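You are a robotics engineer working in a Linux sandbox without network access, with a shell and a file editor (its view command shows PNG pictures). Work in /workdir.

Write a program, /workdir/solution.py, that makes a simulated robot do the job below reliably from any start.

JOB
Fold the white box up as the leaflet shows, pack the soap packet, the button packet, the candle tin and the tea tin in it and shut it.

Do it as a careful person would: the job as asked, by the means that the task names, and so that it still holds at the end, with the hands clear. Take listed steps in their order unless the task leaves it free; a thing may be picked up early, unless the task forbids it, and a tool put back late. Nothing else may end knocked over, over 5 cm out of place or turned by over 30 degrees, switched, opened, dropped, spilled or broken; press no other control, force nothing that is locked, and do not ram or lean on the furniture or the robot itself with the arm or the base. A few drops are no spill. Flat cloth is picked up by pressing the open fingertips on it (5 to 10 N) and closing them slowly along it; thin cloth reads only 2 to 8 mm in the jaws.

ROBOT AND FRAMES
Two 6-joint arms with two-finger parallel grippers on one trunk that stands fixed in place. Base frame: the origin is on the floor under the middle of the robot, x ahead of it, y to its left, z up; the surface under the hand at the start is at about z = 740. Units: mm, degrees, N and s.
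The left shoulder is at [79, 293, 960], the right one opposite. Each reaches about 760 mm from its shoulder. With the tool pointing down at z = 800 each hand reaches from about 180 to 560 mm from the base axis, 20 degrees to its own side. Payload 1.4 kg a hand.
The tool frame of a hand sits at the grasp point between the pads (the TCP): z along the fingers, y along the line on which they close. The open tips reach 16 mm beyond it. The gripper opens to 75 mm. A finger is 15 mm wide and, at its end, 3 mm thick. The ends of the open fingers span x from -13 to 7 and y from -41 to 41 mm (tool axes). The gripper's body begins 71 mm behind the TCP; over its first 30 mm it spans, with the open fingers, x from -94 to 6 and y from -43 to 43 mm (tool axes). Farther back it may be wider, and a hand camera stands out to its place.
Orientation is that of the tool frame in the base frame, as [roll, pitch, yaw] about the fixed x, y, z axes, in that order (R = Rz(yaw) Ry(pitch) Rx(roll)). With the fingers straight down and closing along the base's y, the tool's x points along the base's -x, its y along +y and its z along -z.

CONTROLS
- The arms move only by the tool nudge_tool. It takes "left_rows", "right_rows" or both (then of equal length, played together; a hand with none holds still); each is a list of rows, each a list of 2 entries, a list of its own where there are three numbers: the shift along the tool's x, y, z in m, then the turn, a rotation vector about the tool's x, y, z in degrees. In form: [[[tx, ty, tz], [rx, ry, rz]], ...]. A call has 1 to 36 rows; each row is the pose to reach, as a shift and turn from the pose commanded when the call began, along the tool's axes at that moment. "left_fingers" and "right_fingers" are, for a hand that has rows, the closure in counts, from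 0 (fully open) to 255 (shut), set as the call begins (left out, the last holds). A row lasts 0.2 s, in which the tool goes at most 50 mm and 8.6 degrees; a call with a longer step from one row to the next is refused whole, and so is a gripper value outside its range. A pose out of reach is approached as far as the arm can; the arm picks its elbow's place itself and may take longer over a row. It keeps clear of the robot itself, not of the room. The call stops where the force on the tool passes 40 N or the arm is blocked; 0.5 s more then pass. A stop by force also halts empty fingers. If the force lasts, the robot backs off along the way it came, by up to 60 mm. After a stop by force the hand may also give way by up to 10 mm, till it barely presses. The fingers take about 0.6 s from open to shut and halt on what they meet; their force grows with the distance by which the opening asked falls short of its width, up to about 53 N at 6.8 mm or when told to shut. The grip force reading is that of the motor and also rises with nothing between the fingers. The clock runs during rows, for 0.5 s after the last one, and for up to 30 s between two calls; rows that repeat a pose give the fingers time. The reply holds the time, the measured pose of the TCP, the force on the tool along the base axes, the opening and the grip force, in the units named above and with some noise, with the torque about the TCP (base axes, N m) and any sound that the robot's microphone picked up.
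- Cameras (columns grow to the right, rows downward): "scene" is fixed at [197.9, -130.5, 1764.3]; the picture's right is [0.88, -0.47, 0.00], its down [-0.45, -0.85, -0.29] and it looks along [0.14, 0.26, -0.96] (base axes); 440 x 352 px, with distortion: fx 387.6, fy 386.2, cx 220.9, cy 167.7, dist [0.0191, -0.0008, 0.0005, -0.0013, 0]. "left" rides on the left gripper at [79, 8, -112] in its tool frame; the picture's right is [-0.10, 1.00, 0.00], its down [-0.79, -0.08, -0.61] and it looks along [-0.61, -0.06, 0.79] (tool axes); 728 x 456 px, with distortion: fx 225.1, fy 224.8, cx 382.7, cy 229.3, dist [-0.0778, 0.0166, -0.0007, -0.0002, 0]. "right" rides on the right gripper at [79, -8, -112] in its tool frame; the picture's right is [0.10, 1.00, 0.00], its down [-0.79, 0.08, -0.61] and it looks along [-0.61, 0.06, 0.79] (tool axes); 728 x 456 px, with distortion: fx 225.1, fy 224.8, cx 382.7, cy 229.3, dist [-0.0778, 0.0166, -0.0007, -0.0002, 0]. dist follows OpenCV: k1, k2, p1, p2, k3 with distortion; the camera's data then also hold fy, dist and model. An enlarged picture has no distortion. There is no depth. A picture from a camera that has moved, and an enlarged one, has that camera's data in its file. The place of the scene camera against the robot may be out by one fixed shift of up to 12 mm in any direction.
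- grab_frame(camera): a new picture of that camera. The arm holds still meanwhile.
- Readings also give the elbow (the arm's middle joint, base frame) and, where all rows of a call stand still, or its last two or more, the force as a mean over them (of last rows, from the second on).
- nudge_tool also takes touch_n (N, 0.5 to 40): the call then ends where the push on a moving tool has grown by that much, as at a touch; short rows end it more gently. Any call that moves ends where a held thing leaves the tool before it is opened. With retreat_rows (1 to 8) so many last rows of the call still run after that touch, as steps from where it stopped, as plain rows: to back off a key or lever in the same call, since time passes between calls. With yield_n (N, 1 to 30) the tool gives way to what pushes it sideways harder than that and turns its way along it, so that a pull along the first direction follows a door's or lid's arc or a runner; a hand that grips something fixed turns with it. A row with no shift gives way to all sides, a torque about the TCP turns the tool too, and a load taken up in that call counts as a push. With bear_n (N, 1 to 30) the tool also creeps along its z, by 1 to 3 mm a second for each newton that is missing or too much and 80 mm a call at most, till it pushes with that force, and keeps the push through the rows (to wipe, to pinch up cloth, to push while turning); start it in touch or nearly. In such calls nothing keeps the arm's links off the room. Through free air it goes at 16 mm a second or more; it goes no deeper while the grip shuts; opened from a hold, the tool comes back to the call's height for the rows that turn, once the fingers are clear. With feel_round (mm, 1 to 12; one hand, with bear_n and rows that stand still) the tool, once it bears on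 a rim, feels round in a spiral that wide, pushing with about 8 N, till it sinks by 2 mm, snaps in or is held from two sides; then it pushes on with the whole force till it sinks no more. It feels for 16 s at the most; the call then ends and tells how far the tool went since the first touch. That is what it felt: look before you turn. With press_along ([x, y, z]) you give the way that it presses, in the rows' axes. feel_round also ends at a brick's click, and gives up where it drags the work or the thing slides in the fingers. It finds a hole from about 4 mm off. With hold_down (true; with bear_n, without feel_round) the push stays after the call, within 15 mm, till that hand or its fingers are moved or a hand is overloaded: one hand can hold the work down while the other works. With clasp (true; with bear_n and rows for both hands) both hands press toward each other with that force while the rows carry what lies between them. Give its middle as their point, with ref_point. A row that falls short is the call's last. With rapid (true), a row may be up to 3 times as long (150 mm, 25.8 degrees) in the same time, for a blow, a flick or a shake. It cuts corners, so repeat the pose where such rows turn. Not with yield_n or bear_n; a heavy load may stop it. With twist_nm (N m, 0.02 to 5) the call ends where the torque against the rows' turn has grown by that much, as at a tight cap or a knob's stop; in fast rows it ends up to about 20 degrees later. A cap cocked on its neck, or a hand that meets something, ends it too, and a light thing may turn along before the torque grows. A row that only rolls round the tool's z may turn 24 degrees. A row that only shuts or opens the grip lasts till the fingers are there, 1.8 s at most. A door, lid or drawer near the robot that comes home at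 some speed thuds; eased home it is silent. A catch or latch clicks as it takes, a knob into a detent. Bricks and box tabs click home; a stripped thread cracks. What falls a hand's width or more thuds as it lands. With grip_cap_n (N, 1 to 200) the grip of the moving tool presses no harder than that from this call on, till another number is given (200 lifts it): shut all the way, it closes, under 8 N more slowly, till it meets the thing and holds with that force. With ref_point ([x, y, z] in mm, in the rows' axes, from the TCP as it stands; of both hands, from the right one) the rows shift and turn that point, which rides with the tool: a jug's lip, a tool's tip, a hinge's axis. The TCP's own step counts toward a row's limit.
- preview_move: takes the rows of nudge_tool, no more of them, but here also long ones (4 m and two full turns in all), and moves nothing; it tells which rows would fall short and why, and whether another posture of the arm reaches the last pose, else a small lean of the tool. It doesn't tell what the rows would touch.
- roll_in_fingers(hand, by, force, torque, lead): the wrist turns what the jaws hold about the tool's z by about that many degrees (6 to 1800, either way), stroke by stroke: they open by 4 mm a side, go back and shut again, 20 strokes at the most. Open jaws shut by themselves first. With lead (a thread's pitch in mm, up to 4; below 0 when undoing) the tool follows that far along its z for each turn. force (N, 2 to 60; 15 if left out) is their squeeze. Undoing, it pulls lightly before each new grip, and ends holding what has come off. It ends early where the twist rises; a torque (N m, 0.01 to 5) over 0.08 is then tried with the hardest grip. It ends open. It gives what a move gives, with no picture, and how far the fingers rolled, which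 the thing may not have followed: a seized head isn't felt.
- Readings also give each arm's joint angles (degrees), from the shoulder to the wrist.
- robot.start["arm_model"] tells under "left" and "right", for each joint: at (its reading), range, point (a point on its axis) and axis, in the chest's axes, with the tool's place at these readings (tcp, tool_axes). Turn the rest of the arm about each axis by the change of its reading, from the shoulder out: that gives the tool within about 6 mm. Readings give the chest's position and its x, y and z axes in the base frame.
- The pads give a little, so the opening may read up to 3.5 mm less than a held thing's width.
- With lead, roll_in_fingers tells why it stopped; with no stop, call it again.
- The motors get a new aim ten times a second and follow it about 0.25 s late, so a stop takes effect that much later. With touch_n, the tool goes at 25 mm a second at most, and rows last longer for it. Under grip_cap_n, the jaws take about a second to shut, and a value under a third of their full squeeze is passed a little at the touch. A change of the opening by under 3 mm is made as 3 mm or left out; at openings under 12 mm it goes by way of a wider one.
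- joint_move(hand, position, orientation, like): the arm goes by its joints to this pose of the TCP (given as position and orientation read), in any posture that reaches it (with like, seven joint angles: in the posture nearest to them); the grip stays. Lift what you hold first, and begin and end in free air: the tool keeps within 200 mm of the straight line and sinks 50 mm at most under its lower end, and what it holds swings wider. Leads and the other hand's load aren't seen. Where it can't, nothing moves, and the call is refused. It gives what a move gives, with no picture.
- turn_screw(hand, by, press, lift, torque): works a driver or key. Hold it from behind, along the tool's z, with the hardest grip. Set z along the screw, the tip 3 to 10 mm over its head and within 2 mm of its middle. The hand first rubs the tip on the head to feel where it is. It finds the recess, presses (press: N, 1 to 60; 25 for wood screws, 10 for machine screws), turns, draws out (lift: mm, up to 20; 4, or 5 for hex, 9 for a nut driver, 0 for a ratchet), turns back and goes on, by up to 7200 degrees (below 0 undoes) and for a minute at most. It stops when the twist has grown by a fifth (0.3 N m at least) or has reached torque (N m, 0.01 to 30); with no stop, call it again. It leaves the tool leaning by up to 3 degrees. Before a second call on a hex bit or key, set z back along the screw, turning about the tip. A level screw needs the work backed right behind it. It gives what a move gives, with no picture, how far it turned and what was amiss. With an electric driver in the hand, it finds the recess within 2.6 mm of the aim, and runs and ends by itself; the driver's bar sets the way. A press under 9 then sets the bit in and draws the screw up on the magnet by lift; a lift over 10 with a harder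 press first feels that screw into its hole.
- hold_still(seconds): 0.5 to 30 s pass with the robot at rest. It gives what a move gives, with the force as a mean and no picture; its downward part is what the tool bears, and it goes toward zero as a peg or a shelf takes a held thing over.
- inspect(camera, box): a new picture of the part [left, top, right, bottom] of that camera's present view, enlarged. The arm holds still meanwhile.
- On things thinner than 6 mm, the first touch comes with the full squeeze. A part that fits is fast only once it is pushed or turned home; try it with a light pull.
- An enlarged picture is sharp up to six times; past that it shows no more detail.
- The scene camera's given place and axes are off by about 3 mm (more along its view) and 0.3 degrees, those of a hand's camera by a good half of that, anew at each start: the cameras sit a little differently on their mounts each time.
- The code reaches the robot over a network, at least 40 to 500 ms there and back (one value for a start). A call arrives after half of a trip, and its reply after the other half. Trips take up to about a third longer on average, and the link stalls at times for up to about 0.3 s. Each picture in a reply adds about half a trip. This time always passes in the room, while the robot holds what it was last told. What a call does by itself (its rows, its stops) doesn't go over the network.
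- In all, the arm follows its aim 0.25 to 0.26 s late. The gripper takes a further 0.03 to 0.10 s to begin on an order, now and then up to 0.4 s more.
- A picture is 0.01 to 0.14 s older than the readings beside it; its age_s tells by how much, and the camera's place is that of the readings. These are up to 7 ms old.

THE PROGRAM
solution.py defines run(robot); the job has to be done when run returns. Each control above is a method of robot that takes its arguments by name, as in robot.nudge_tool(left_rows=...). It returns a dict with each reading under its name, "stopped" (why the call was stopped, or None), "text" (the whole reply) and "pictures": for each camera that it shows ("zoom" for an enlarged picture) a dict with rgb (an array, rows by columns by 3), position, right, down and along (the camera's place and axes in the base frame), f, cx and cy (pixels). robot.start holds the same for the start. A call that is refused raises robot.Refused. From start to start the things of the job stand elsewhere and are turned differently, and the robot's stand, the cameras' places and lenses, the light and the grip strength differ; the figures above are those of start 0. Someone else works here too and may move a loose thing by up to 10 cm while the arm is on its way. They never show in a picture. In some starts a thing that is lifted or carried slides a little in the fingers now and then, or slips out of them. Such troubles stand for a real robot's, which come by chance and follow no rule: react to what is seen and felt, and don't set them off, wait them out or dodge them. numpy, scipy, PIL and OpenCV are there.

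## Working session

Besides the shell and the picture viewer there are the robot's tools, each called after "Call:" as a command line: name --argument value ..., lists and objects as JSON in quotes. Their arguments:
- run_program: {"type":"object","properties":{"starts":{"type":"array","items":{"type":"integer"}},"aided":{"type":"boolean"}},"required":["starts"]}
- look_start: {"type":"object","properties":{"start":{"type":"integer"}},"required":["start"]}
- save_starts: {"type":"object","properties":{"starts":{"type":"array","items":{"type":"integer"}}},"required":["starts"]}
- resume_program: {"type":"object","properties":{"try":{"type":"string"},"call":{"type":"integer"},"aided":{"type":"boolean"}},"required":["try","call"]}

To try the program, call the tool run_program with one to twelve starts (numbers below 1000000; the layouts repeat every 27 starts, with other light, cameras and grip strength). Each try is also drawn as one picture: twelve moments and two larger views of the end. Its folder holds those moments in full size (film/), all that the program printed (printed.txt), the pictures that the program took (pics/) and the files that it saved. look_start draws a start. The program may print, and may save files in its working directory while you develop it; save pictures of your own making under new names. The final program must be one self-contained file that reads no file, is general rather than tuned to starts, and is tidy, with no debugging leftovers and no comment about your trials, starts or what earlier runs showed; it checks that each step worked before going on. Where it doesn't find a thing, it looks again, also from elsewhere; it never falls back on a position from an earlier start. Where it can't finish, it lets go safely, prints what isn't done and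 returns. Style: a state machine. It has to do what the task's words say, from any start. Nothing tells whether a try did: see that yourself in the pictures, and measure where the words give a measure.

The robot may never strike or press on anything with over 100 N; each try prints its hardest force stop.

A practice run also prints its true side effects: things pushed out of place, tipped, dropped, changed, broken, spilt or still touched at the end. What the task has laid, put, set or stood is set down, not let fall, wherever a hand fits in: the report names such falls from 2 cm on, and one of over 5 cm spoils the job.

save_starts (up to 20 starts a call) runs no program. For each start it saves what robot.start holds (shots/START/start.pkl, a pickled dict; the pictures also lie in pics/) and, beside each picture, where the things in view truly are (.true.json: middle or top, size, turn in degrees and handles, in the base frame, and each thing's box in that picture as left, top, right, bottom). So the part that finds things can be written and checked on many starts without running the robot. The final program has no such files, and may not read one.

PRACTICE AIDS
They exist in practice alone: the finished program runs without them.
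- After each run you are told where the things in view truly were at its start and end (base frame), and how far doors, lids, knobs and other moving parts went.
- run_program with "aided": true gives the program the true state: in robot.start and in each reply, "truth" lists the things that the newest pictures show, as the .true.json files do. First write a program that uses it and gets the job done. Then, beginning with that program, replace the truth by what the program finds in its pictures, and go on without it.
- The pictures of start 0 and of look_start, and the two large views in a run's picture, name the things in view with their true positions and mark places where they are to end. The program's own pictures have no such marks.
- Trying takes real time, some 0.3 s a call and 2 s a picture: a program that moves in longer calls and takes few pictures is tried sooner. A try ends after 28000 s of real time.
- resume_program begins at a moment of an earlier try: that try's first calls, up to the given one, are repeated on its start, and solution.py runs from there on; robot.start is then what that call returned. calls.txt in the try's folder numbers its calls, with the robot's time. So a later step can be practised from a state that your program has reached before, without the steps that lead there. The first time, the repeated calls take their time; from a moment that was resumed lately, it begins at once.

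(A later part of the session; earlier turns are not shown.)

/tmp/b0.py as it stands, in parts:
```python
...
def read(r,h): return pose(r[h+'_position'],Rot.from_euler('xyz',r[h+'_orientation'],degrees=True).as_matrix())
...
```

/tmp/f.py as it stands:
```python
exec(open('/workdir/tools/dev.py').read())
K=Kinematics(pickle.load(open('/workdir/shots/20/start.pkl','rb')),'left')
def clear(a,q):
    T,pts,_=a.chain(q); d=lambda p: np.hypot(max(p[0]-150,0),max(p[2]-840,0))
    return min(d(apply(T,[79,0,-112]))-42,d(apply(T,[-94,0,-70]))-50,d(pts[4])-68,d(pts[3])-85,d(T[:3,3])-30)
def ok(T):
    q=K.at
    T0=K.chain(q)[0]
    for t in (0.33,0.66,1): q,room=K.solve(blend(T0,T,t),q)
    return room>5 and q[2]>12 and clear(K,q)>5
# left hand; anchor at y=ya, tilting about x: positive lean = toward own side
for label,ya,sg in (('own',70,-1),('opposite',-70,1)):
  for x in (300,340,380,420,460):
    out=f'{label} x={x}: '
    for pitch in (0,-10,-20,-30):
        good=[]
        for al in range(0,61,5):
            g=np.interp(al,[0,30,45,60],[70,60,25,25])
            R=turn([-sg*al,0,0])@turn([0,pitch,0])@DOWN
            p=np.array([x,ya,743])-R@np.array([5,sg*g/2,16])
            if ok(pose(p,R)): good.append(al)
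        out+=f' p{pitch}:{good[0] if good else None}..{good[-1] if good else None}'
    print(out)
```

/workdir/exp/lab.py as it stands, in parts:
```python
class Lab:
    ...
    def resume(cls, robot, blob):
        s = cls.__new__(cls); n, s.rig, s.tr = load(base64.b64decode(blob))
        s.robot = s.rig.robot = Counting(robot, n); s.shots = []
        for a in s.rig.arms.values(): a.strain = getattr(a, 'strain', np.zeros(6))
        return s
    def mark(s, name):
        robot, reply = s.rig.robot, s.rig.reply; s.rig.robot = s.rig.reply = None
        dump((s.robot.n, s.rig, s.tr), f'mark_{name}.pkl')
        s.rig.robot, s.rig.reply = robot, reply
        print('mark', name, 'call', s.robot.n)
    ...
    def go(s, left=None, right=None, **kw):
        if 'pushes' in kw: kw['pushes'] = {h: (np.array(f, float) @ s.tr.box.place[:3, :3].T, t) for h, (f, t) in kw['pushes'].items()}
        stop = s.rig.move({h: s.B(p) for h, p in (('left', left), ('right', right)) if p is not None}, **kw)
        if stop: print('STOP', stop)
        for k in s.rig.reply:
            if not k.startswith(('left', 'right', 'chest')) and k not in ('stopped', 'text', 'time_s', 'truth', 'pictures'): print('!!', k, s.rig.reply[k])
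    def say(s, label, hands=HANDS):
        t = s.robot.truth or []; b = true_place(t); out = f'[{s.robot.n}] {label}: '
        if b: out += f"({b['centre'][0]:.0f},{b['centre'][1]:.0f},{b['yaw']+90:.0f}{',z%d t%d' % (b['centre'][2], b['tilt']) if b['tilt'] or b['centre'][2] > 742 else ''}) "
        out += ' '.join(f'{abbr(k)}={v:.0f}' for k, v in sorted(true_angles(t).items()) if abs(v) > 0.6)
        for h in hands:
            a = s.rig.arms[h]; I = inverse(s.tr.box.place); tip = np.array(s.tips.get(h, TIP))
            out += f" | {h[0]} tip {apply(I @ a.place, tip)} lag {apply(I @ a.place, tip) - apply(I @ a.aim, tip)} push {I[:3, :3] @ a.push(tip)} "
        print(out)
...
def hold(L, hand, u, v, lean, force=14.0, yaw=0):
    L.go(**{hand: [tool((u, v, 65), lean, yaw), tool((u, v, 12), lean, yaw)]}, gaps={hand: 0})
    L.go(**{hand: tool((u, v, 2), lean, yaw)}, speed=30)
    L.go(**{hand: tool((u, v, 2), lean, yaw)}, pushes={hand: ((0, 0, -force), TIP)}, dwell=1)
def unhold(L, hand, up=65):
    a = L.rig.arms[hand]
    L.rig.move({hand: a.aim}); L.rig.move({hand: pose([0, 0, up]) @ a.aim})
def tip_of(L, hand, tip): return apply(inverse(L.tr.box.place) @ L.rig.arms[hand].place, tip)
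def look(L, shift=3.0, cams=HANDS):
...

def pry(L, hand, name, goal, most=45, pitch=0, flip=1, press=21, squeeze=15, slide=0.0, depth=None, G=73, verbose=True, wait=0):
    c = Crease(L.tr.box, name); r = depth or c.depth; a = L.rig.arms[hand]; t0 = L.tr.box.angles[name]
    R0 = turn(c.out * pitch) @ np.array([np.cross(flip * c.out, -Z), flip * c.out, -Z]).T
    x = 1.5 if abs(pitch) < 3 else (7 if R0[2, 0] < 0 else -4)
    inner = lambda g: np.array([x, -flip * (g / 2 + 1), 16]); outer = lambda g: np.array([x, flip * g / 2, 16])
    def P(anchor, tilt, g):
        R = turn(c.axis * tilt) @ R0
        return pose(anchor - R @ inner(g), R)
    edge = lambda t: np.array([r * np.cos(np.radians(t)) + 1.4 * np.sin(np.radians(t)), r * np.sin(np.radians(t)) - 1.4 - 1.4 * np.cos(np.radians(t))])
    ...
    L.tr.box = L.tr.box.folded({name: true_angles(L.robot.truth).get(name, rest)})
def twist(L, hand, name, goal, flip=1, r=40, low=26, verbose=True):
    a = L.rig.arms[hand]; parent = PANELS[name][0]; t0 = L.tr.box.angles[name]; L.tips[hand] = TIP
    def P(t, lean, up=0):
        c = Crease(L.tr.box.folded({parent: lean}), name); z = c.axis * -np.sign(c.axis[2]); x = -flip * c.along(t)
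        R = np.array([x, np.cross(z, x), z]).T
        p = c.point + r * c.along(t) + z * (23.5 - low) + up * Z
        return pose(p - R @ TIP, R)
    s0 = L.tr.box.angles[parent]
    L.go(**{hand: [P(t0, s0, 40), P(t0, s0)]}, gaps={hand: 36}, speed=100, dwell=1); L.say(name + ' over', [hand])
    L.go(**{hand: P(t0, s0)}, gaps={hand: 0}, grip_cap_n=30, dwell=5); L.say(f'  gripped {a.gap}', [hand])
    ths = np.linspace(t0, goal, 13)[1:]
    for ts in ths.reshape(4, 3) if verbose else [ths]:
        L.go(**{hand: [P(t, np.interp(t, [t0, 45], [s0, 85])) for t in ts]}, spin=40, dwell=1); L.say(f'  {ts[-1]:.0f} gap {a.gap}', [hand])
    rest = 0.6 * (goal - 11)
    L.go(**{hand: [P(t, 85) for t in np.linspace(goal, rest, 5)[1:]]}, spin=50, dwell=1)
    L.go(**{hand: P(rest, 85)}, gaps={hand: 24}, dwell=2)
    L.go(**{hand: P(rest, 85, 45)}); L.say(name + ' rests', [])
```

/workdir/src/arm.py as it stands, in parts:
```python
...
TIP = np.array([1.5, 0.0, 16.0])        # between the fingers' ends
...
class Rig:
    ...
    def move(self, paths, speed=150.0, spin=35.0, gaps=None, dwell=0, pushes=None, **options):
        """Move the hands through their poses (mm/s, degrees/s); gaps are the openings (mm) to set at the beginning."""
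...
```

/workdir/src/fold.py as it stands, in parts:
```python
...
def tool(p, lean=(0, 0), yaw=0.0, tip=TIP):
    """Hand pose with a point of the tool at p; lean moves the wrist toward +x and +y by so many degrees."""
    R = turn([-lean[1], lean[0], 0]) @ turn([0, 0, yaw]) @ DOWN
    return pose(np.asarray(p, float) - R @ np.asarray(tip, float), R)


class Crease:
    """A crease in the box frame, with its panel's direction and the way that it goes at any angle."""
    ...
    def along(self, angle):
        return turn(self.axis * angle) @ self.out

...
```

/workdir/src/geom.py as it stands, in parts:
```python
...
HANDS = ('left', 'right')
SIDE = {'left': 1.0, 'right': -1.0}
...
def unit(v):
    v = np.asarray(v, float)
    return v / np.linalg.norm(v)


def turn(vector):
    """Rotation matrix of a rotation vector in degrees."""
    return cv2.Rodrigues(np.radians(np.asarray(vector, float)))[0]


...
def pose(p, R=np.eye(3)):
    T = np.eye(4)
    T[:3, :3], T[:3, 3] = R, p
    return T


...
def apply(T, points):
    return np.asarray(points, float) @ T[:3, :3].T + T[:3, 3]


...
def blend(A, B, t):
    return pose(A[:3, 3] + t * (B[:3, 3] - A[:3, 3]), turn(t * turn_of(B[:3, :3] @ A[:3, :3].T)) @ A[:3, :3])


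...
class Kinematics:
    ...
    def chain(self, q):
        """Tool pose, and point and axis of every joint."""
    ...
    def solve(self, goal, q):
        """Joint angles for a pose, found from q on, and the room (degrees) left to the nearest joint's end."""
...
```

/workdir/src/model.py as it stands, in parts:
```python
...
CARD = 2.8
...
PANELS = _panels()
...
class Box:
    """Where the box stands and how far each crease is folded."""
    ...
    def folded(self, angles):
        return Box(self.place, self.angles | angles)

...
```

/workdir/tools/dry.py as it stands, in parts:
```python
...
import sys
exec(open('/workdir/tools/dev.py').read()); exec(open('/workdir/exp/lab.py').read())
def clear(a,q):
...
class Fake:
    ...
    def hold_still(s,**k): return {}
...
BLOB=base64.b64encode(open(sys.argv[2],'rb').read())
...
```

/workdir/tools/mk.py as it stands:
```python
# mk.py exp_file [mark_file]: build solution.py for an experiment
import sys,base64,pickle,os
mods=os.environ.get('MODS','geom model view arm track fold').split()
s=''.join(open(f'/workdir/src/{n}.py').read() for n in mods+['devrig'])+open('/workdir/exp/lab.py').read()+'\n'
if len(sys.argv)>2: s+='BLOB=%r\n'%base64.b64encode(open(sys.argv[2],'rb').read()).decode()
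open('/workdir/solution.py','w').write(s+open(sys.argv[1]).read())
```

```bash
cd /workdir; cat $(ls -d runs/* | tail -1)/printed.txt | cut -c1-200
```

```text
[47] look 0.99 [368.3 -47.4 739.7] -2.6 true ([367.0, -47.0, 742.0], -2.0) LS=9 RS=8
[55] left side pressed: (367,-47,-2) LS=9 RS=8 | r tip [-0.8 69.1  0.5] lag [-0.7 -2.1 -2.4] push [ -0.2  -0.7 -20.2] 
[57] left side squeezed gap 72.2 15.6: (367,-47,-2) LS=9 RS=8 | r tip [-1.  68.2  0.5] lag [-0.9 -3.5 -2.4] push [ -0.2  -0.5 -20.2] 
[59]    20 tilt 6 gap 73 is 71.4 10.2: (367,-47,-2) LS=21 RS=8 | r tip [-1.7 68.   0.5] lag [-0.6 -0.9 -2.4] push [ -0.1   0.5 -20.3] 
[61]    32 tilt 12 gap 71 is 69.5 9.5: (367,-47,-2) LS=32 RS=8 | r tip [-2.2 67.7  0.5] lag [-1.1 -1.3 -2.5] push [ -0.1   0.6 -20.3] 
[63]    43 tilt 19 gap 69 is 61.9 4.9: (368,-49,-2) LS=39 RS=8 | r tip [-2.1 71.6 -0.1] lag [-1.  0. -4.] push [ -0.1   0.3 -19.5] 
[65]    54 tilt 26 gap 66 is 58.5 0.0: (368,-50,-2) LS=45 RS=8 | r tip [-2.4 72.3 -0.2] lag [-1.2  0.7 -4.7] push [ -0.1  -0.4 -18.9] 
[67]    65 tilt 34 gap 63 is 55.1 0.0: (368,-51,-2) LS=52 RS=8 | r tip [-4.  72.1 -1.4] lag [-2.8  0.8 -6.3] push [  0.   -1.3 -18.2] 
[71] left side off: (369,-58,-1) LS=23 RS=8
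[77] left side pressed: (369,-58,-1) LS=23 RS=8 | r tip [-0.2 66.4  0.3] lag [-0.  -2.  -2.6] push [ -0.1  -0.6 -20.2] 
[79] left side squeezed gap 58.5 9.1: (369,-55,-2) LS=24 RS=8 | r tip [-0.7 70.9  0.3] lag [-0.6 -4.7 -2.3] push [ -0.2   0.2 -20.3] 
[81]    34 tilt 6 gap 66 is 57.4 2.0: (369,-55,-2) LS=34 RS=8 | r tip [-1.7 70.7  0.6] lag [-0.9 -4.5 -2.7] push [ -0.2   1.1 -20.5] 
[83]    46 tilt 13 gap 64 is 56.6 0.1: (369,-55,-2) LS=41 RS=8 | r tip [-2.  69.8  0.3] lag [-1.2 -4.6 -3.3] push [ -0.3   0.9 -20.3] 
[85]    57 tilt 19 gap 61 is 53.6 0.0: (369,-56,-2) LS=49 RS=8 | r tip [-2.9 70.8  0.2] lag [-2.1 -3.5 -3.9] push [ -0.2   0.8 -20.1] 
[87]    68 tilt 24 gap 57 is 48.6 1.6: (369,-58,-2) LS=53 RS=8 | r tip [-2.2 73.  -0.2] lag [-1.4 -1.5 -4.6] push [ -0.3   0.3 -19.4] 
[89]    79 tilt 27 gap 51 is 51.3 0.1: (369,-58,-2) LS=49 RS=8 | r tip [-2.9 71.5 -1.2] lag [-2.   0.7 -4. ] push [ -0.1  -0.4 -19.2] 
[91]    90 tilt 31 gap 46 is 45.2 5.0: (370,-61,-1) LS=49 RS=8 | r tip [-3.4 74.9 -1.8] lag [-2.6  4.  -4.6] push [  0.1  -1.7 -18.2] 
[93]    101 tilt 34 gap 39 is 42.6 14.3: (370,-62,-1) LS=51 RS=8 | r tip [-3.8 75.8 -2. ] lag [-3.   6.5 -3.8] push [  0.4  -2.4 -18.1] 
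[95]    113 tilt 38 gap 32 is 42.6 13.0: (370,-62,-1) LS=55 RS=8 | r tip [-4.2 75.3 -2.4] lag [-3.3  8.6 -2. ] push [  0.5  -3.7 -18.2] 
[97]    124 tilt 41 gap 25 is 42.2 12.1: (370,-62,-1) LS=58 RS=8 | r tip [-3.9 75.3 -2.5] lag [-3.1 11.   0.4] push [  0.7  -3.9 -18.5] 
[99]    135 tilt 45 gap 18 is 42.2 10.8: (370,-62,-1) LS=62 RS=8 | r tip [-3.4 75.3 -3. ] lag [-2.6 13.2  3. ] push [  0.7  -4.7 -18.8] 
[103] left side off: (371,-70,-1) LS=33 RS=8
[109] right side pressed: (370,-71,-1) LS=33 | r tip [ -8.2 -76.8  -0.8] lag [-8.  -5.2 -3.6] push [  0.    1.3 -20.9] 
[111] right side squeezed gap 58.1 4.5: (370,-71,-1) LS=33 | r tip [ -8.5 -84.7  -1.3] lag [-8.3 -5.6 -3.9] push [  0.2   0.6 -21. ] 
[113]    20 tilt 8 gap 57 is 50.2 0.1: (370,-71,-1) LS=33 RS=6 | r tip [ -8.  -84.5  -0.3] lag [ 0.7  3.7 -3.6] push [ -0.7  -1.6 -17.4] 
[115]    31 tilt 17 gap 56 is 46.7 0.0: (370,-71,-1) LS=33 RS=6 | r tip [ -6.9 -83.8   0.4] lag [ 1.7  5.5 -3.8] push [ -0.6  -1.3 -17.8] 
[117]    43 tilt 27 gap 55 is 46.4 0.1: (370,-71,-1) LS=33 RS=6 | r tip [ -5.4 -82.9   0.8] lag [ 3.2  5.7 -3.8] push [ -0.3  -0.8 -18.7] 
[119]    54 tilt 36 gap 53 is 46.0 0.0: (370,-71,-1) LS=33 RS=6 | r tip [ -4.2 -82.5   0.9] lag [ 4.4  5.2 -4. ] push [ -0.4  -0.5 -19. ] 
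[121]    66 tilt 46 gap 51 is 42.2 0.0: (370,-71,-1) LS=33 RS=6 | r tip [ -4.3 -81.4   0.6] lag [ 4.3  6.5 -5.4] push [ -0.4  -0.5 -19.2] 
[123]    77 tilt 48 gap 48 is 37.6 0.1: (370,-71,-1) LS=33 RS=6 | r tip [ -4.3 -81.8   0.4] lag [ 4.3  6.4 -6.2] push [ -0.5  -0.4 -19.2] 
[125]    89 tilt 48 gap 43 is 33.4 0.0: (370,-71,-1) LS=33 RS=6 | r tip [ -4.5 -81.1   0.6] lag [ 4.   6.8 -5.6] push [ -0.3  -0.6 -19.4] 
[127]    100 tilt 48 gap 36 is 33.4 0.1: (370,-71,-1) LS=33 RS=6 | r tip [ -4.4 -80.9   0.6] lag [ 4.2  4.7 -3.1] push [ -0.2  -0.4 -20. ] 
[129]    112 tilt 48 gap 28 is 25.1 0.0: (370,-72,-1) LS=33 RS=6 | r tip [ -4.5 -81.5   0.4] lag [ 4.   4.2 -3.4] push [ -0.4  -0.3 -19.7] 
STOP stopped in row 2 (right hand): the force on the tool passed its limit at 40 N (the readings are from after the stop); the commanded pose is now the measured one
!! stops so far 1, the hardest at 40 N
!! stopped in row 2 (right hand) the force on the tool passed its limit at 40 N (the readings are from after the stop); the commanded pose is now the measured one
[131]    123 tilt 48 gap 19 is 22.0 0.0: (371,-74,-1,z744 t2) back=2 LS=33 RBE=1 RS=6 | r tip [ -2.9 -86.7   7.7] lag [ 0.2 -0.1 -0.2] push [0. 0. 0.] 
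!! stops so far 1, the hardest at 40 N
[133]    135 tilt 48 gap 10 is 6.5 0.0: (372,-71,-2) LS=33 RBE=1 RS=6 | r tip [ -3.9 -79.7   0.4] lag [ 4.6  6.2 -3.6] push [  0.2  -0.5 -20.3] 
!! stops so far 1, the hardest at 40 N
!! stops so far 1, the hardest at 40 N
[137] right side off: (371,-69,-2) LS=33 RBE=1 RS=6
!! stops so far 1, the hardest at 40 N
[141] look 0.98 [371.8 -68.9 739.7] -2.2 true ([371.0, -69.0, 742.0], -2.0) LS=33 RBE=1 RS=6
mark sides call 141
```

```bash
cd /workdir; python3 - <<'EOF'
s=open('/workdir/exp/lab.py').read()
a=s.index('def pry('); b=s.index('def twist(')
s=s[:a]+'''def pry(L, hand, name, goal, most=45, pitch=0, flip=1, press=20, squeeze=8, slide=0.0, depth=None, verbose=True, wait=0):
    c = Crease(L.tr.box, name); r = depth or c.depth; a = L.rig.arms[hand]; t0 = L.tr.box.angles[name]; G = 74
    R0 = turn(c.out * pitch) @ np.array([np.cross(flip * c.out, -Z), flip * c.out, -Z]).T
    x = 1.5 if abs(pitch) < 3 else (7 if R0[2, 0] < 0 else -4)
    inner = lambda g: np.array([x, -flip * (g / 2 + 3), 16])
    def P(anchor, tilt, g):
        R = turn(c.axis * tilt) @ R0
        return pose(anchor - R @ inner(g), R)
    edge = lambda t: np.array([r * np.cos(np.radians(t)) + 1.4 * np.sin(np.radians(t)), r * np.sin(np.radians(t)) - 1.4 - 1.4 * np.cos(np.radians(t))])
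    anchor = c.point + slide * c.axis + (edge(t0)[0] + 4 - G - 3) * c.out + CARD / 2 * Z
    a0 = -np.degrees(CARD / G) - (0.8 if t0 < 4 else -0.8)
    push = lambda g, f=press: {hand: ((0, 0, -f), inner(g))}
    L.tips[hand] = inner(G)
    L.go(**{hand: [P(anchor + 62 * Z, a0, G), P(anchor + 10 * Z, a0, G)]}, gaps={hand: G}, grip_cap_n=squeeze)
    L.go(**{hand: P(anchor, a0, G)}, speed=30, pushes={hand: ((0, 0, -6.0), np.array([x, 0, 16]))}, dwell=1)
    L.go(**{hand: P(anchor, a0, G - 4)}, speed=30, pushes=push(G * 0.8), dwell=1)
    L.go(**{hand: P(anchor, a0, G - 4)}, gaps={hand: G - 14}, grip_cap_n=squeeze, pushes=push(G * 0.8), dwell=5)
    g = a.gap; L.tips[hand] = inner(g); L.say(f"{name} squeezed gap {g} {L.rig.reply[hand + '_finger_force']}", [hand])
    anchor[:2] = tip_of(L, hand, inner(g))[:2]; back = g + 3.5 - edge(t0)[0]
    def axes(al): return np.array([np.cos(np.radians(al)), np.sin(np.radians(al))]), np.array([-np.sin(np.radians(al)), np.cos(np.radians(al))])
    deep = (edge(t0) + [back, 0]) @ axes(a0)[1]
    def state(t):
        d = edge(t) + [back, 0]
        al = np.degrees(np.arctan2(d[1], d[0]) - np.arcsin(min(1, deep / np.hypot(*d))))
        al = min(al, most)
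        return al, d @ axes(al)[0] - 3.5
    ths = np.linspace(t0, goal, 2 + int((goal - t0) / (7 if t0 < 4 else 14)))[1:]
    for t in ths:
        al, g = state(t)
        L.go(**{hand: P(anchor, al, g)}, spin=15, pushes=push(g * 1.1), gaps={hand: g - 6}, dwell=1)
        L.tips[hand] = inner(a.gap)
        if verbose or t == goal: L.say(f"   {t:.0f} tilt {al:.0f} gap {g:.0f} is {a.gap} {L.rig.reply[hand + '_finger_force']}", [hand] if t == goal else [])
    if wait: L.robot.hold_still(seconds=wait)
    rest = max(0, 0.6 * (goal - 11)); anchor[:2] = tip_of(L, hand, inner(a.gap))[:2]; G = min(75, back + edge(rest)[0] + 8)
    L.go(**{hand: P(anchor, al, G)}, gaps={hand: G}, pushes=push(G), dwell=1)
    L.go(**{hand: P(anchor, min(al, 8), G)}, pushes=push(G), dwell=1); L.say('   opened', [])
    L.go(**{hand: [P(anchor, min(al, 8), G), P(anchor + 62 * Z, 0, G)]}); L.say(name + ' off', [])
def relook(L, hand, v, u=0):
    L.go(**{hand: tool((u, v, 100), (0, SIDE[hand] * 12))}); look(L, 6.0, (hand,))
'''+s[b:]
s=s.replace("not k.startswith(('left', 'right', 'chest'))","not k.startswith(('left', 'right', 'chest', 'stop'))")
open('/workdir/exp/lab.py','w').write(s)
EOF
cat > exp/e13.py <<'EOF'
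def run(robot):
    L=Lab.resume(robot,BLOB)
    L.go(left=tool((0,110,90),(0,12)),right=tool((0,-110,90),(0,-12))); look(L)
    L.go(left=tool((0,290,150),(0,12)))
    pry(L,'right','left side',80,flip=1); relook(L,'right',60); pry(L,'right','left side',135,flip=1)
    relook(L,'right',-100)
    pry(L,'right','right side',80,flip=-1,most=45,pitch=20); relook(L,'right',-100)
    pry(L,'right','right side',135,flip=-1,most=45,pitch=20)
    L.go(left=tool((0,110,90),(0,12)),right=tool((0,-110,90),(0,-12))); look(L)
    L.mark('sides')
EOF
python3 tools/dry.py exp/e13.py runs/019_start20/mark_pried.pkl | grep -i warn; python3 tools/mk.py exp/e13.py runs/019_start20/mark_pried.pkl
cat > tools/head.sh <<'EOF'
#!/bin/bash
# the part of the last run's printout that the reply does not show
f=$(ls -d /workdir/runs/* | tail -1)/printed.txt; n=$(wc -c < $f); [ $n -gt 3000 ] && head -c $((n-2950)) $f | cut -c1-${1:-170}; echo
EOF
chmod +x tools/head.sh
```

```text
(no output)
```

Call:
resume_program --try "019_start20" --call 43 --aided true

```text
start 20: the program ran to its end; ended at 237 s after 133 calls; force stops 0; side effects: none; picture: runs/026_start20/film.png
truly, at the start (base frame, mm): white box middle [367.0, -48.0, 741.0], turned -92.0 degrees; soap packet middle [405.0, 237.0, 749.0], turned 151.0 degrees; white box inside top [369.0, -48.0, 743.0], turned -92.0 degrees; button packet middle [279.0, -283.0, 749.0], turned 14.0 degrees; candle tin middle [323.0, 162.0, 750.0], turned -76.0 degrees; tea tin middle [466.0, -270.0, 750.0], turned -94.0 degrees; white box left front ear middle [277.0, 75.0, 741.0], turned to -0.0 degrees (shut 90.0, open 0.0); white box right side middle [363.0, -168.0, 741.0], turned to 0.0 degrees (shut 90.0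, open 0.0); white box left side middle [372.0, 72.0, 741.0], turned to 0.0 degrees (shut 90.0, open 0.0); white box right front ear middle [268.0, -165.0, 741.0], turned to -0.0 degrees (shut 90.0, open 0.0); white box right back ear middle [455.0, -171.0, 741.0], turned to 0.0 degrees (shut 90.0, open 0.0); white box front wall middle [275.0, -45.0, 741.0], turned to -0.0 degrees (shut 90.0, open 0.0); white box left back ear middle [464.0, 68.0, 741.0], turned to 0.0 degrees (shut 90.0, open 0.0); white box wall top middle [248.0, -44.0, 741.0], turned to -0.0 degrees (shut 90.0, open 0.0); white box inner wall middle [221.0, -43.0, 741.0], turned to -0.0 degrees (shut 90.0, open 0.0); white box back wall middle [460.0, -52.0, 741.0], turned to -0.0 degrees (shut 90.0, open 0.0)
truly, at the end (base frame, mm): white box middle [369.0, -57.0, 742.0], turned -93.0 degrees; soap packet middle [405.0, 237.0, 749.0], turned 151.0 degrees; white box inside top [370.0, -57.0, 743.0], turned -93.0 degrees; button packet middle [279.0, -283.0, 749.0], turned 14.0 degrees; candle tin middle [323.0, 162.0, 750.0], turned -76.0 degrees; tea tin middle [466.0, -270.0, 750.0], turned -94.0 degrees; white box left side middle [374.0, 47.0, 764.0], turned to 70.6 degrees (shut 90.0, open 0.0); white box right side middle [362.0, -176.0, 748.0], turned to 16.5 degrees (shut 90.0, open 0.0); white box left back ear middle [466.0, 43.0, 764.0], turned to -0.5 degrees (shut 90.0, open 0.0); white box left front ear middle [279.0, 52.0, 764.0], turned to -0.5 degrees (shut 90.0, open 0.0); white box right back ear middle [455.0, -181.0, 748.0], turned to 0.0 degrees (shut 90.0, open 0.0); white box right front ear middle [268.0, -171.0, 748.0], turned to 0.0 degrees (shut 90.0, open 0.0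); white box back wall middle [461.0, -62.0, 742.0], turned to 0.0 degrees (shut 90.0, open 0.0); white box front wall middle [276.0, -52.0, 742.0], turned to 0.1 degrees (shut 90.0, open 0.0); white box wall top middle [249.0, -51.0, 742.0], turned to -0.0 degrees (shut 90.0, open 0.0); white box right lid wing middle [546.0, -176.0, 742.0], turned to 0.0 degrees (shut 90.0, open 0.0)
truly, parts that move: white box left front ear turns from 90 (shut) to 0 (open) degrees: -0 at the start, -5.2 to 0.1 on the way, -0.5 at the end; white box right side turns from 90 (shut) to 0 (open) degrees: 0 at the start, 0 to 47.4 on the way, 16.5 at the end; white box left side turns from 90 (shut) to 0 (open) degrees: 0 at the start, 0 to 137.2 on the way, 70.6 at the end; white box right front ear turns from 90 (shut) to 0 (open) degrees: -0 at the start, -0 to 0.1 on the way, 0 at the end; white box right back ear turns from 90 (shut) to 0 (open) degrees: 0 at the start, 0 to 0 on the way, 0 at the end; white box front wall turns from 90 (shut) to 0 (open) degrees: -0 at the start, -0 to 0.1 on the way, 0.1 at the end; white box left back ear turns from 90 (shut) to 0 (open) degrees: 0 at the start, -5.2 to 0 on the way, -0.5 at the end; white box wall top turns from 90 (shut) to 0 (open) degrees: -0 at the start, -0 to -0 on the way, -0 at the end
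 RS=8
[90]    54 tilt 13 gap 66 is 59.3 1.6: (369,-58,-2) LS=58 RS=8
[92]    67 tilt 20 gap 61 is 55.1 0.1: (369,-58,-2) LS=70 RS=8
[94]    81 tilt 27 gap 55 is 48.6 0.1: (369,-58,-2) LS=83 RS=8
[96]    94 tilt 34 gap 48 is 41.8 0.1: (369,-58,-2) LS=96 RS=8
[98]    108 tilt 40 gap 40 is 34.6 0.1: (369,-58,-2) LS=109 RS=8
[100]    121 tilt 45 gap 32 is 25.1 0.0: (369,-58,-2) LS=124 RS=8
[102]    135 tilt 45 gap 21 is 14.8 4.6: (369,-58,-2) LBE=-4 LFE=-4 LS=137 RS=8 | r tip [-5.4 63.1 -4. ] lag [-4.6  0.6 -8.9] push [ -0.4  -2.9 -15.7] 
[106]    opened: (369,-58,-2) LS=71 RS=8
[108] left side off: (369,-58,-2) LS=71 RS=8
[111] look 0.98 [370.  -59.  739.7] -2.0 true ([369.0, -58.0, 742.0], -2.0) LS=71 RS=8
[119] right side squeezed gap 61.2 10.9: (369,-59,-1) LS=71 RS=8 | r tip [-12.  -82.9  -0.9] lag [-11.8  -7.9  -3.5] push [  0.3   0.9 -20.9] 
[121]    20 tilt 7 gap 60 is 60.4 6.7: (369,-59,-1) LS=71 RS=18
[123]    32 tilt 16 gap 59 is 57.4 6.5: (369,-59,-1) LS=71 RS=28
[125]    44 tilt 25 gap 57 is 50.2 5.1: (369,-59,-2) LS=71 RS=38
[127]    56 tilt 34 gap 55 is 49.4 0.0: (369,-59,-2) LS=71 RS=47
[129]    68 tilt 43 gap 52 is 44.8 0.1: (369,-56,-2) LS=71 RS=19
[131]    80 tilt 45 gap 48 is 40.7 0.0: (369,-56,-2) LS=71 RS=19 | r tip [ -9.1 -92.5  -1. ] lag [ 3.  -7.1 -6.2] push [ -2.1   2.3 -16.4] 
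[135]    opened: (369,-56,-2) LS=71 RS=13
[137] right side off: (369,-56,-2) LS=71 RS=16
[140] look 0.97 [371.1 -57.  739.7] -2.6 true ([369.0, -56.0, 742.0], -2.0) LS=71 RS=16
[148] right side squeezed gap 60.8 10.6: (369,-57,-2) LS=71 RS=16 | r tip [-10.8 -82.6  -0.9] lag [-10.6  -8.6  -3.5] push [  0.4   0.9 -21.1] 
[150]    29 tilt 8 gap 59 is 56.6 6.4: (369,-57,-2) LS=71 RS=28
[152]    43 tilt 17 gap 57 is 50.9 5.0: (369,-57,-2) LS=71 RS=39
[154]    56 tilt 27 gap 54 is 49.0 0.2: (369,-55,-2) LS=71 RS=21
[156]    69 tilt 37 gap 51 is 45.2 0.1: (369,-55,-2) LS=71 RS=21
[158]    82 tilt 45 gap 47 is 41.0 0.0: (369,-55,-2) LS=71 RS=21
[160]    95 tilt 45 gap 40 is 33.4 0.1: (369,-55,-3) LS=71 RS=21
[162]    109 tilt 45 gap 31 is 25.1 0.0: (369,-56,-3) LS=71 RS=21
[164]    122 tilt 45 gap 21 is 12.5 0.1: (369,-56,-3) LS=71 RS=21
[166]    135 tilt 45 gap 10 is 3.4 0.1: (369,-56,-3) LS=71 RS=21 | r tip [ -9.4 -89.7  -0.9] lag [ 1.5 -4.6 -6.1] push [ -1.4   1.8 -16.9] 
[170]    opened: (369,-56,-3) LS=71 RS=10
[172] right side off: (369,-57,-3) LS=71 RS=16
[176] look 0.96 [369.4 -57.5 739.7] -3.4 true ([369.0, -57.0, 742.0], -3.0) LS=71 RS=16
mark sides call 176
```

```bash
cd /workdir; tools/head.sh
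```

```text
[47] look 0.99 [368.3 -47.4 739.7] -2.6 true ([367.0, -47.0, 742.0], -2.0) LS=9 RS=8
[57] left side squeezed gap 68.4 9.9: (368,-47,-2) LS=10 RS=8 | r tip [ 0.4 69.4  0.7] lag [ 0.5 -1.7 -2.1] push [ -0.3  -0.5 -19.2] 
[59]    21 tilt 6 gap 67 is 65.0 8.8: (368,-48,-2) LS=22 RS=8
[61]    33 tilt 14 gap 66 is 61.2 7.2: (368,-48,-2) LS=32 RS=8
[63]    45 tilt 22 gap 63 is 57.4 3.4: (368,-50,-2) LS=41 RS=8
[65]    56 tilt 30 gap 60 is 53.2 0.0: (368,-51,-2) LS=49 RS=8
[67]    68 tilt 38 gap 57 is 49.8 0.1: (368,-53,-2) LS=55 RS=8
STOP stopped in row 4 (right hand): the held thing left the tool; the commanded pose is now the measured one
[69]    80 tilt 45 gap 53 is 46.7 0.
```

```bash
cd /workdir
cat > exp/e14.py <<'EOF'
def run(robot):
    L=Lab.resume(robot,BLOB)
    L.go(left=tool((0,110,90),(0,12)),right=tool((0,-110,90),(0,-12))); look(L)
    for H,hand in (('right','left'),('left','right')):
        s=SIDE[H]
        L.go(**{H:tool((60,s*170,110),(0,s*20)),hand:tool((40,-s*130,100),(0,0))})
        hold(L,H,150,s*75,(-8,s*30),force=12)
        twist(L,hand,hand+' back ear',143,flip=1,r=38,low=30)
        L.go(**{hand:[tool((0,-s*60,90),(0,0),s*60),tool((-80,0,90),(0,0),0)]})
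        twist(L,hand,H+' front ear',148,flip=-1,r=38,low=31)
        L.go(**{hand:[tool((-50,0,90),(0,0),s*70),tool((0,-s*130,100),(0,0),0)]})
        unhold(L,H,80)
    L.go(left=tool((0,110,90),(0,12)),right=tool((0,-110,90),(0,-12))); look(L)
    L.mark('ears')
EOF
python3 - <<'EOF'
s=open('/workdir/exp/lab.py').read()
s=s.replace("""    L.go(**{hand: tool((u, v, 2), lean, yaw)}, speed=30)
""","""    L.go(**{hand: tool((u, v, 0), lean, yaw)}, speed=30, pushes={hand: ((0, 0, -1.0), TIP)}, dwell=1)
""")
s=s.replace("""    L.go(**{hand: P(anchor, a0, G)}, speed=30, pushes={hand: ((0, 0, -6.0), np.array([x, 0, 16]))}, dwell=1)
""","""    L.go(**{hand: P(anchor - 3 * Z, a0, G)}, speed=30, pushes={hand: ((0, 0, -1.0), np.array([x, 0, 16]))}, dwell=1)
""")
open('/workdir/exp/lab.py','w').write(s)
EOF
python3 tools/dry.py exp/e14.py runs/020_start20/mark_sides.pkl 2>&1 | tail -20; python3 tools/mk.py exp/e14.py runs/020_start20/mark_sides.pkl
```

```text
left back ear over
left back ear rests
Traceback (most recent call last):
  File "/workdir/tools/dry.py", line 23, in <module>
    exec(open(sys.argv[1]).read()); run(Fake())
                                    ~~~^^^^^^^^
  File "<string>", line 10, in run
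  File "<string>", line 132, in twist
  File "<string>", line 25, in go
  File "/workdir/tools/dry.py", line 14, in fmove
    for h,qs in self.plan(paths,speed,spin,pushes or {}).items():
                ~~~~~~~~~^^^^^^^^^^^^^^^^^^^^^^^^^^^^^^^
  File "lib", line 492, in plan
Failure: the left hand cannot reach [284. -68. 836.] (joints [56. 63. 42. 88. 97. 56.])
```

```bash
cd /workdir; python3 - <<'EOF'
s=open('/workdir/exp/lab.py').read()
a=s.index('def twist('); b=s.index('def relook(') if s.index('def relook(')>a else len(s)
s=s[:a]+'''def twist(L, hand, name, goal, first=None, flip=1, r=38, low=30, verbose=True, via=[]):
    a = L.rig.arms[hand]; parent = PANELS[name][0]; t0 = L.tr.box.angles[name]; L.tips[hand] = TIP
    first = t0 if first is None else max(first, t0)
    def P(t, lean, up=0, at=None):
        c = Crease(L.tr.box.folded({parent: lean}), name); z = c.axis * -np.sign(c.axis[2]); x = -flip * c.along(t)
        R = np.array([x, np.cross(z, x), z]).T
        p = c.point + r * c.along(t if at is None else at) + z * (23.5 - low) + up * Z
        return pose(p - R @ TIP, R)
    s0 = L.tr.box.angles[parent]; s1 = 86
    L.go(**{hand: via + [P(first, s1, 36, t0 - 8), P(first, s1, 0, t0 - 8)]}, gaps={hand: 50}, speed=100, spin=60, dwell=1); L.say(name + ' over', [hand])
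    L.go(**{hand: [P(first, s1, 0, t0), P(first, s1)]}, gaps={hand: 0}, grip_cap_n=30, speed=20, dwell=4); L.say(f'  gripped {a.gap}', [hand])
    ths = np.linspace(first, goal, 13)[1:]
    for ts in ths.reshape(3, 4) if verbose else [ths]:
        L.go(**{hand: [P(t, s1) for t in ts]}, spin=40, dwell=1); L.say(f'  {ts[-1]:.0f} gap {a.gap}', [hand])
    rest = 0.6 * (goal - 11)
    L.go(**{hand: [P(t, s1) for t in np.linspace(goal, rest + 10, 5)[1:]]}, spin=50, dwell=1)
    L.go(**{hand: P(rest + 10, s1)}, gaps={hand: 30}, dwell=2)
    L.go(**{hand: P(rest + 10, s1, 40)}); L.say(name + ' rests', [])
'''+s[b:]
open('/workdir/exp/lab.py','w').write(s)
s=open('/workdir/src/devrig.py').read()
open('/workdir/src/devrig.py','w').write(s)
EOF
cat > exp/e14.py <<'EOF'
def run(robot):
    L=Lab.resume(robot,BLOB)
    L.go(left=tool((0,110,90),(0,12)),right=tool((0,-110,90),(0,-12))); look(L)
    for H,hand in (('right','left'),('left','right')):
        s=SIDE[H]
        L.go(**{H:tool((60,s*170,110),(0,s*25)),hand:tool((40,-s*130,80),(0,0))})
        hold(L,H,140,s*75,(-12,s*33),force=12)
        twist(L,hand,hand+' back ear',140 if hand=='left' else 132,flip=1)
        twist(L,hand,hand+' front ear',148,first=20 if hand=='left' else 34)
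        L.go(**{hand:[tool((0,-s*130,90),(0,-s*10),0)]},spin=60)
        unhold(L,H,70)
    L.go(left=tool((0,110,90),(0,12)),right=tool((0,-110,90),(0,-12))); look(L)
    L.mark('ears')
EOF
python3 tools/dry.py exp/e14.py runs/020_start20/mark_sides.pkl 2>&1 | tail -20; python3 tools/mk.py exp/e14.py runs/020_start20/mark_sides.pkl
```

```text
   WARN left clearance 193 room 2 [26. 74. 31. 76. 86. 26.] [477.  57. 788.]
left back ear over
Traceback (most recent call last):
  File "/workdir/tools/dry.py", line 23, in <module>
    exec(open(sys.argv[1]).read()); run(Fake())
                                    ~~~^^^^^^^^
  File "<string>", line 8, in run
  File "<string>", line 137, in twist
  File "<string>", line 25, in go
  File "/workdir/tools/dry.py", line 14, in fmove
    for h,qs in self.plan(paths,speed,spin,pushes or {}).items():
                ~~~~~~~~~^^^^^^^^^^^^^^^^^^^^^^^^^^^^^^^
  File "lib", line 492, in plan
Failure: the left hand cannot reach [476.  39. 788.] (joints [29. 83. 13. 85. 86. 17.])
```

```bash
cd /workdir; python3 - <<'EOF'
s=open('/workdir/exp/lab.py').read()
s=s.replace("""    for t in ths:
        al, g = state(t)
        L.go(**{hand: P(anchor, al, g)}, spin=15, pushes=push(g * 1.1), gaps={hand: g - 6}, dwell=1)
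""","""    for ts in ([ths] if goal < 80 else np.array_split(ths, 4)):
        t = ts[-1]; al, g = state(t)
        L.go(**{hand: [P(anchor, *state(t)) for t in ts]}, spin=20, pushes=push(g * 1.1), gaps={hand: g - 6}, dwell=1)
""")
s=s.replace("[P(anchor + 62 * Z, a0, G), P(anchor + 10 * Z, a0, G)]","[P(anchor + 55 * Z, 10, G), P(anchor + 10 * Z, a0, G)]").replace("P(anchor + 62 * Z, 0, G)","P(anchor + 55 * Z, 10, G)")
s+='''
def drag(L, spots, x, y, heading, force=5.0, leans=None):
    goal = pose([x, y, 740], turn([0, 0, heading])); start = L.tr.box.place
    T = {h: tool((*p, 0), (leans or {}).get(h, (0, SIDE[h] * 12))) for h, p in spots.items()}
    L.go(**{h: [pose(62 * Z) @ t, pose(10 * Z) @ t] for h, t in T.items()}, gaps=dict.fromkeys(T, 0))
    L.go(**T, speed=30, pushes={h: ((0, 0, -1.0), TIP) for h in T}, dwell=1)
    L.go(**T, speed=30, pushes={h: ((0, 0, -force), TIP) for h in T}, dwell=1); L.say('drag', list(T))
    paths, pushes = {}, {}
    for h, p in spots.items():
        R = (start @ T[h])[:3, :3]; pts = np.array([apply(blend(start, goal, t), [*p, 0]) for t in np.linspace(0, 1, 7)])
        paths[h] = [pose(q - R @ TIP, R) for q in pts]
        pushes[h] = ([0.4 * force * unit(d) - force * Z for d in np.gradient(pts, axis=0)], TIP)
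    L.rig.move(paths, speed=50, pushes=pushes, dwell=1); L.tr.box = Box(goal, L.tr.box.angles); L.say('dragged', list(T))
    L.rig.move({h: L.rig.arms[h].aim for h in T}, pushes={h: ((0, 0, -force), TIP) for h in T})
    L.rig.move({h: L.rig.arms[h].aim for h in T}); L.rig.move({h: pose(62 * Z) @ L.rig.arms[h].aim for h in T}); L.say('let go', [])
def both(L, shift=6.0, u=0):
    L.go(left=tool((u, 110, 90), (0, 12)), right=tool((u, -110, 90), (0, -12))); look(L, shift)
def park(L, hand): L.rig.move({hand: tool((330, SIDE[hand] * 290, 860), (0, SIDE[hand] * 10))})
OTHER = {'left': 'right', 'right': 'left'}
'''
open('/workdir/exp/lab.py','w').write(s)
EOF
cat > exp/e14.py <<'EOF'
def run(robot):
    L=Lab.resume(robot,BLOB)
    drag(L,{'left':(0,115),'right':(0,-115)},335,-15,0); both(L,12)
    for side in HANDS:
        hand=OTHER[side]; s=SIDE[side]; park(L,side)
        for goal in (28,62,136):
            pry(L,hand,side+' side',goal,flip=s,most=46,slide=-s*30,squeeze=12 if goal<30 else 8,wait=8*(goal>100),verbose=False)
            relook(L,hand,s*50,-30)
        park(L,hand)
    both(L); L.mark('sides')
    for H in HANDS:
        s=SIDE[H]; hand=OTHER[H]
        L.go(**{H:tool((60,s*170,100),(0,s*25)),hand:tool((40,-s*130,80),(0,0))})
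        hold(L,H,150,s*75,(-8,s*33),force=12)
        twist(L,hand,hand+' back ear',140,flip=1)
        twist(L,hand,H+' front ear',148,flip=-1,via=[tool((-40,0,70),(0,-s*8),s*50)])
        L.go(**{hand:[tool((-40,0,75),(0,-s*8),s*70),tool((0,-s*130,90),(0,-s*10),0)]},spin=60)
        unhold(L,H,70)
    both(L); L.mark('ears')
EOF
python3 tools/dry.py exp/e14.py runs/014_start20/mark_cal.pkl 2>&1 | grep -v "^l.*squeezed\|^r.*squeezed"| tail -20; python3 tools/mk.py exp/e14.py runs/014_start20/mark_cal.pkl
```

```text
   WARN right clearance 5 room 50 [53. 54. 75. 42. 84. 51.] [300. 108. 769.]
left side off
   WARN right clearance 2 room 57 [ 43.  40. 115.  -8.  60.  49.] [302.  80. 783.]
   WARN right clearance -1 room 52 [ 41.  41. 119. -17.  56.  49.] [302.  71. 778.]
   WARN right clearance -2 room 51 [ 40.  42. 120. -19.  55.  48.] [303.  61. 768.]
   WARN right clearance -2 room 53 [ 42.  41. 119. -17.  56.  50.] [301.  75. 781.]
   WARN right clearance -0 room 51 [52. 52. 80. 39. 84. 50.] [300.  95. 767.]
left side off
right side off
right side off
   WARN left clearance 8 room 59 [ 41.  46. 112. -10.  57.  54.] [313. -78. 760.]
right side off
right back ear over
right back ear rests
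left front ear over
left front ear rests
left back ear over
left back ear rests
right front ear over
right front ear rests
```

```bash
cd /workdir; sed -i 's/335,-15,0/335,-22,0/; s/slide=-s\*30/slide=-s*15/' exp/e14.py; python3 tools/dry.py exp/e14.py runs/014_start20/mark_cal.pkl 2>&1 | grep "WARN\|Fail"| tail -20; python3 tools/mk.py exp/e14.py runs/014_start20/mark_cal.pkl
```

```text
Failure: the left hand cannot reach [ 322. -134.  767.] (joints [54. 87.  9. 88. 91. 57.])
```

```bash
cd /workdir; sed -i 's/slide=-s\*15/slide=-15 if s>0 else 42/' exp/e14.py; python3 tools/dry.py exp/e14.py runs/014_start20/mark_cal.pkl 2>&1 | grep "WARN\|Fail"| tail -20; python3 tools/mk.py exp/e14.py runs/014_start20/mark_cal.pkl; cat > /tmp/f2.py <<'EOF'
exec(open('/tmp/f.py').read().split('# left hand')[0])
def okr(T,m=3):
    q=K.at; T0=K.chain(q)[0]
    for t in (0.33,0.66,1): q,room=K.solve(blend(T0,T,t),q)
    return room>m
for tz in (0,30,60,100,150):
    out=f'tip {tz}: '
    for lean in (20,10,0,-5,-10,-20,-30,-45):
        rs=[r for r in range(300,720,5) if okr(tool((60+r*np.cos(-0.7),300+r*np.sin(-0.7),740+tz),(lean*np.cos(-0.7),lean*np.sin(-0.7))))]
        out+=f' {lean}:{rs[-1] if rs else None}'
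    print(out)
EOF
python3 /tmp/f2.py
```

```text
   WARN left clearance 4 room 23 [ 47.  45. 103.   6.  65.  56.] [ 301. -105.  774.]
   WARN left clearance 4 room 66 [ 47.  45. 101.   7.  65.  57.] [ 300. -113.  779.]
   WARN left clearance 6 room 37 [55. 62. 60. 54. 85. 58.] [ 299. -126.  766.]
   WARN left clearance 2 room 54 [ 45.  44. 107.  -1.  62.  56.] [ 301. -102.  775.]
   WARN left clearance -2 room 59 [ 44.  45. 112. -10.  58.  57.] [301. -94. 769.]
   WARN left clearance -3 room 58 [ 43.  46. 113. -12.  58.  56.] [301. -85. 760.]
   WARN left clearance -2 room 60 [ 44.  45. 111. -10.  59.  57.] [300. -99. 772.]
   WARN left clearance -0 room 39 [54. 59. 66. 51. 85. 57.] [ 299. -113.  764.]
tip 0:  20:400 10:450 0:495 -5:520 -10:540 -20:585 -30:630 -45:690
tip 30:  20:395 10:445 0:495 -5:515 -10:540 -20:585 -30:630 -45:690
tip 60:  20:380 10:440 0:490 -5:510 -10:535 -20:580 -30:625 -45:690
tip 100:  20:355 10:420 0:475 -5:500 -10:525 -20:570 -30:615 -45:680
tip 150:  20:305 10:380 0:450 -5:480 -10:505 -20:555 -30:600 -45:670
```

Call:
resume_program --try "014_start20" --call 18 --aided true

```text
start 20: the program crashed; ended at 146 s after 88 calls; force stops 0; side effects: none; picture: runs/027_start20/film.png
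truly, at the start (base frame, mm): white box middle [367.0, -48.0, 741.0], turned -92.0 degrees; soap packet middle [405.0, 237.0, 749.0], turned 151.0 degrees; white box inside top [369.0, -48.0, 743.0], turned -92.0 degrees; button packet middle [279.0, -283.0, 749.0], turned 14.0 degrees; candle tin middle [323.0, 162.0, 750.0], turned -76.0 degrees; tea tin middle [466.0, -270.0, 750.0], turned -94.0 degrees; white box left front ear middle [277.0, 75.0, 741.0], turned to -0.0 degrees (shut 90.0, open 0.0); white box right side middle [363.0, -168.0, 741.0], turned to 0.0 degrees (shut 90.0, open 0.0); white box left side middle [372.0, 72.0, 741.0], turned to 0.0 degrees (shut 90.0, open 0.0); white box right front ear middle [268.0, -165.0, 741.0], turned to -0.0 degrees (shut 90.0, open 0.0); white box right back ear middle [455.0, -171.0, 741.0], turned to 0.0 degrees (shut 90.0, open 0.0); white box front wall middle [275.0, -45.0, 741.0], turned to -0.0 degrees (shut 90.0, open 0.0); white box left back ear middle [464.0, 68.0, 741.0], turned to 0.0 degrees (shut 90.0, open 0.0); white box wall top middle [248.0, -44.0, 741.0], turned to -0.0 degrees (shut 90.0, open 0.0); white box inner wall middle [221.0, -43.0, 741.0], turned to -0.0 degrees (shut 90.0, open 0.0); white box back wall middle [460.0, -52.0, 741.0], turned to -0.0 degrees (shut 90.0, open 0.0)
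truly, at the end (base frame, mm): white box middle [347.0, -50.0, 742.0], turned -87.0 degrees; soap packet middle [405.0, 237.0, 749.0], turned 151.0 degrees; white box inside top [349.0, -50.0, 743.0], turned -87.0 degrees; button packet middle [279.0, -283.0, 749.0], turned 14.0 degrees; candle tin middle [323.0, 162.0, 750.0], turned -76.0 degrees; tea tin middle [466.0, -270.0, 750.0], turned -94.0 degrees; white box right side middle [353.0, -170.0, 742.0], turned to 0.0 degrees (shut 90.0, open 0.0); white box right front ear middle [258.0, -175.0, 742.0], turned to 0.1 degrees (shut 90.0, open 0.0); white box right back ear middle [445.0, -166.0, 742.0], turned to 0.1 degrees (shut 90.0, open 0.0); white box left side middle [341.0, 68.0, 750.0], turned to 20.1 degrees (shut 90.0, open 0.0); white box left front ear middle [247.0, 63.0, 750.0], turned to 0.0 degrees (shut 90.0, open 0.0); white box left back ear middle [434.0, 72.0, 750.0], turned to 0.1 degrees (shut 90.0, open 0.0); white box front wall middle [255.0, -55.0, 742.0], turned to 0.1 degrees (shut 90.0, open 0.0); white box right lid wing middle [536.0, -151.0, 742.0], turned to 0.0 degrees (shut 90.0, open 0.0); white box wall top middle [228.0, -56.0, 742.0], turned to -0.0 degrees (shut 90.0, open 0.0); white box inner wall middle [201.0, -58.0, 742.0], turned to -0.0 degrees (shut 90.0, open 0.0)
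truly, parts that move: white box left front ear turns from 90 (shut) to 0 (open) degrees: -0 at the start, -0 to -0 on the way, 0 at the end; white box right side turns from 90 (shut) to 0 (open) degrees: 0 at the start, 0 to 0 on the way, 0 at the end; white box left side turns from 90 (shut) to 0 (open) degrees: 0 at the start, 0 to 49.4 on the way, 20.1 at the end; white box right front ear turns from 90 (shut) to 0 (open) degrees: -0 at the start, -0 to 0.1 on the way, 0.1 at the end; white box right back ear turns from 90 (shut) to 0 (open) degrees: 0 at the start, 0 to 0.1 on the way, 0.1 at the end; white box front wall turns from 90 (shut) to 0 (open) degrees: -0 at the start, -0 to 0.1 on the way, 0.1 at the end; white box left back ear turns from 90 (shut) to 0 (open) degrees: 0 at the start, 0 to 0.1 on the way, 0.1 at the end; white box wall top turns from 90 (shut) to 0 (open) degrees: -0 at the start, -0 to -0 on the way, -0 at the end
4] left side off: (345,-30,0) LS=6
[57] look 0.99 [346.6 -31.4 740. ] -0.5 true ([345.0, -30.0, 742.0], 0.0) LS=6
[65] left side squeezed gap 70.7 9.5: (345,-30,0) LS=6 | r tip [-13.6  69.    1. ] lag [ 1.5 -1.2 -1.8] push [  0.   -0.2 -19.6] 
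[67]    62 tilt 35 gap 61 is 54.7 0.2: (346,-35,0) LS=12 | r tip [-15.8  73.5  -1.5] lag [-2.   2.2 -5.9] push [  0.   -1.6 -16.7] 
[71]    opened: (346,-35,0) LS=12
[73] left side off: (346,-35,0) LS=12
[76] look 0.99 [347.5 -35.9 740. ] -0.3 true ([346.0, -35.0, 742.0], 0.0) LS=12
[84] left side squeezed gap 67.3 9.7: (346,-34,0) LS=12 | r tip [-13.1  71.4   1. ] lag [ 2.   0.1 -1.8] push [ -0.   -0.1 -19.6] 
STOP stopped in row 9 (right hand): the held thing left the tool; the commanded pose is now the measured one
[92]    136 tilt 46 gap 14 is 5.7 0.0: (348,-45,1) LS=27 | r tip [-18.6  75.2  -3.7] lag [-5.3  1.2 -9.3] push [ -0.1  -4.  -15.2] 
[97]    opened: (349,-46,1) LS=10
[99] left side off: (347,-50,3) LS=20
[102] look 0.99 [348.7 -51.5 740. ] 2.3 true ([347.0, -50.0, 742.0], 3.0) LS=20
Traceback (most recent call last):
  File "solution.py", line 892, in run
    pry(L,hand,side+' side',goal,flip=s,most=46,slide=-15 if s>0 else 42,squeeze=12 if goal<30 else 8,wait=8*(goal>100),verbose=False)
    ~~~^^^^^^^^^^^^^^^^^^^^^^^^^^^^^^^^^^^^^^^^^^^^^^^^^^^^^^^^^^^^^^^^^^^^^^^^^^^^^^^^^^^^^^^^^^^^^^^^^^^^^^^^^^^^^^^^^^^^^^^^^^^^^^^
  File "solution.py", line 821, in pry
    L.go(**{hand: [P(anchor + 55 * Z, 10, G), P(anchor + 10 * Z, a0, G)]}, gaps={hand: G}, grip_cap_n=squeeze)
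    ~~~~^^^^^^^^^^^^^^^^^^^^^^^^^^^^^^^^^^^^^^^^^^^^^^^^^^^^^^^^^^^^^^^^^^^^^^^^^^^^^^^^^^^^^^^^^^^^^^^^^^^^^^
  File "solution.py", line 748, in go
    stop = s.rig.move({h: s.B(p) for h, p in (('left', left), ('right', right)) if p is not None}, **kw)
  File "solution.py", line 502, in move
    rows = {hand: qs + qs[-1:] * dwell for hand, qs in self.plan(paths, speed, spin, pushes or {}).items()}
                                                       ~~~~~~~~~^^^^^^^^^^^^^^^^^^^^^^^^^^^^^^^^^^
  File "solution.py", line 492, in plan
    raise Failure(f'the {hand} hand cannot reach {goal[:3, 3].round()} (joints {q.round()})')
<run_path>.Failure: the left hand cannot reach [ 313. -162.  794.] (joints [55. 90. -3. 92. 87. 61.])
```

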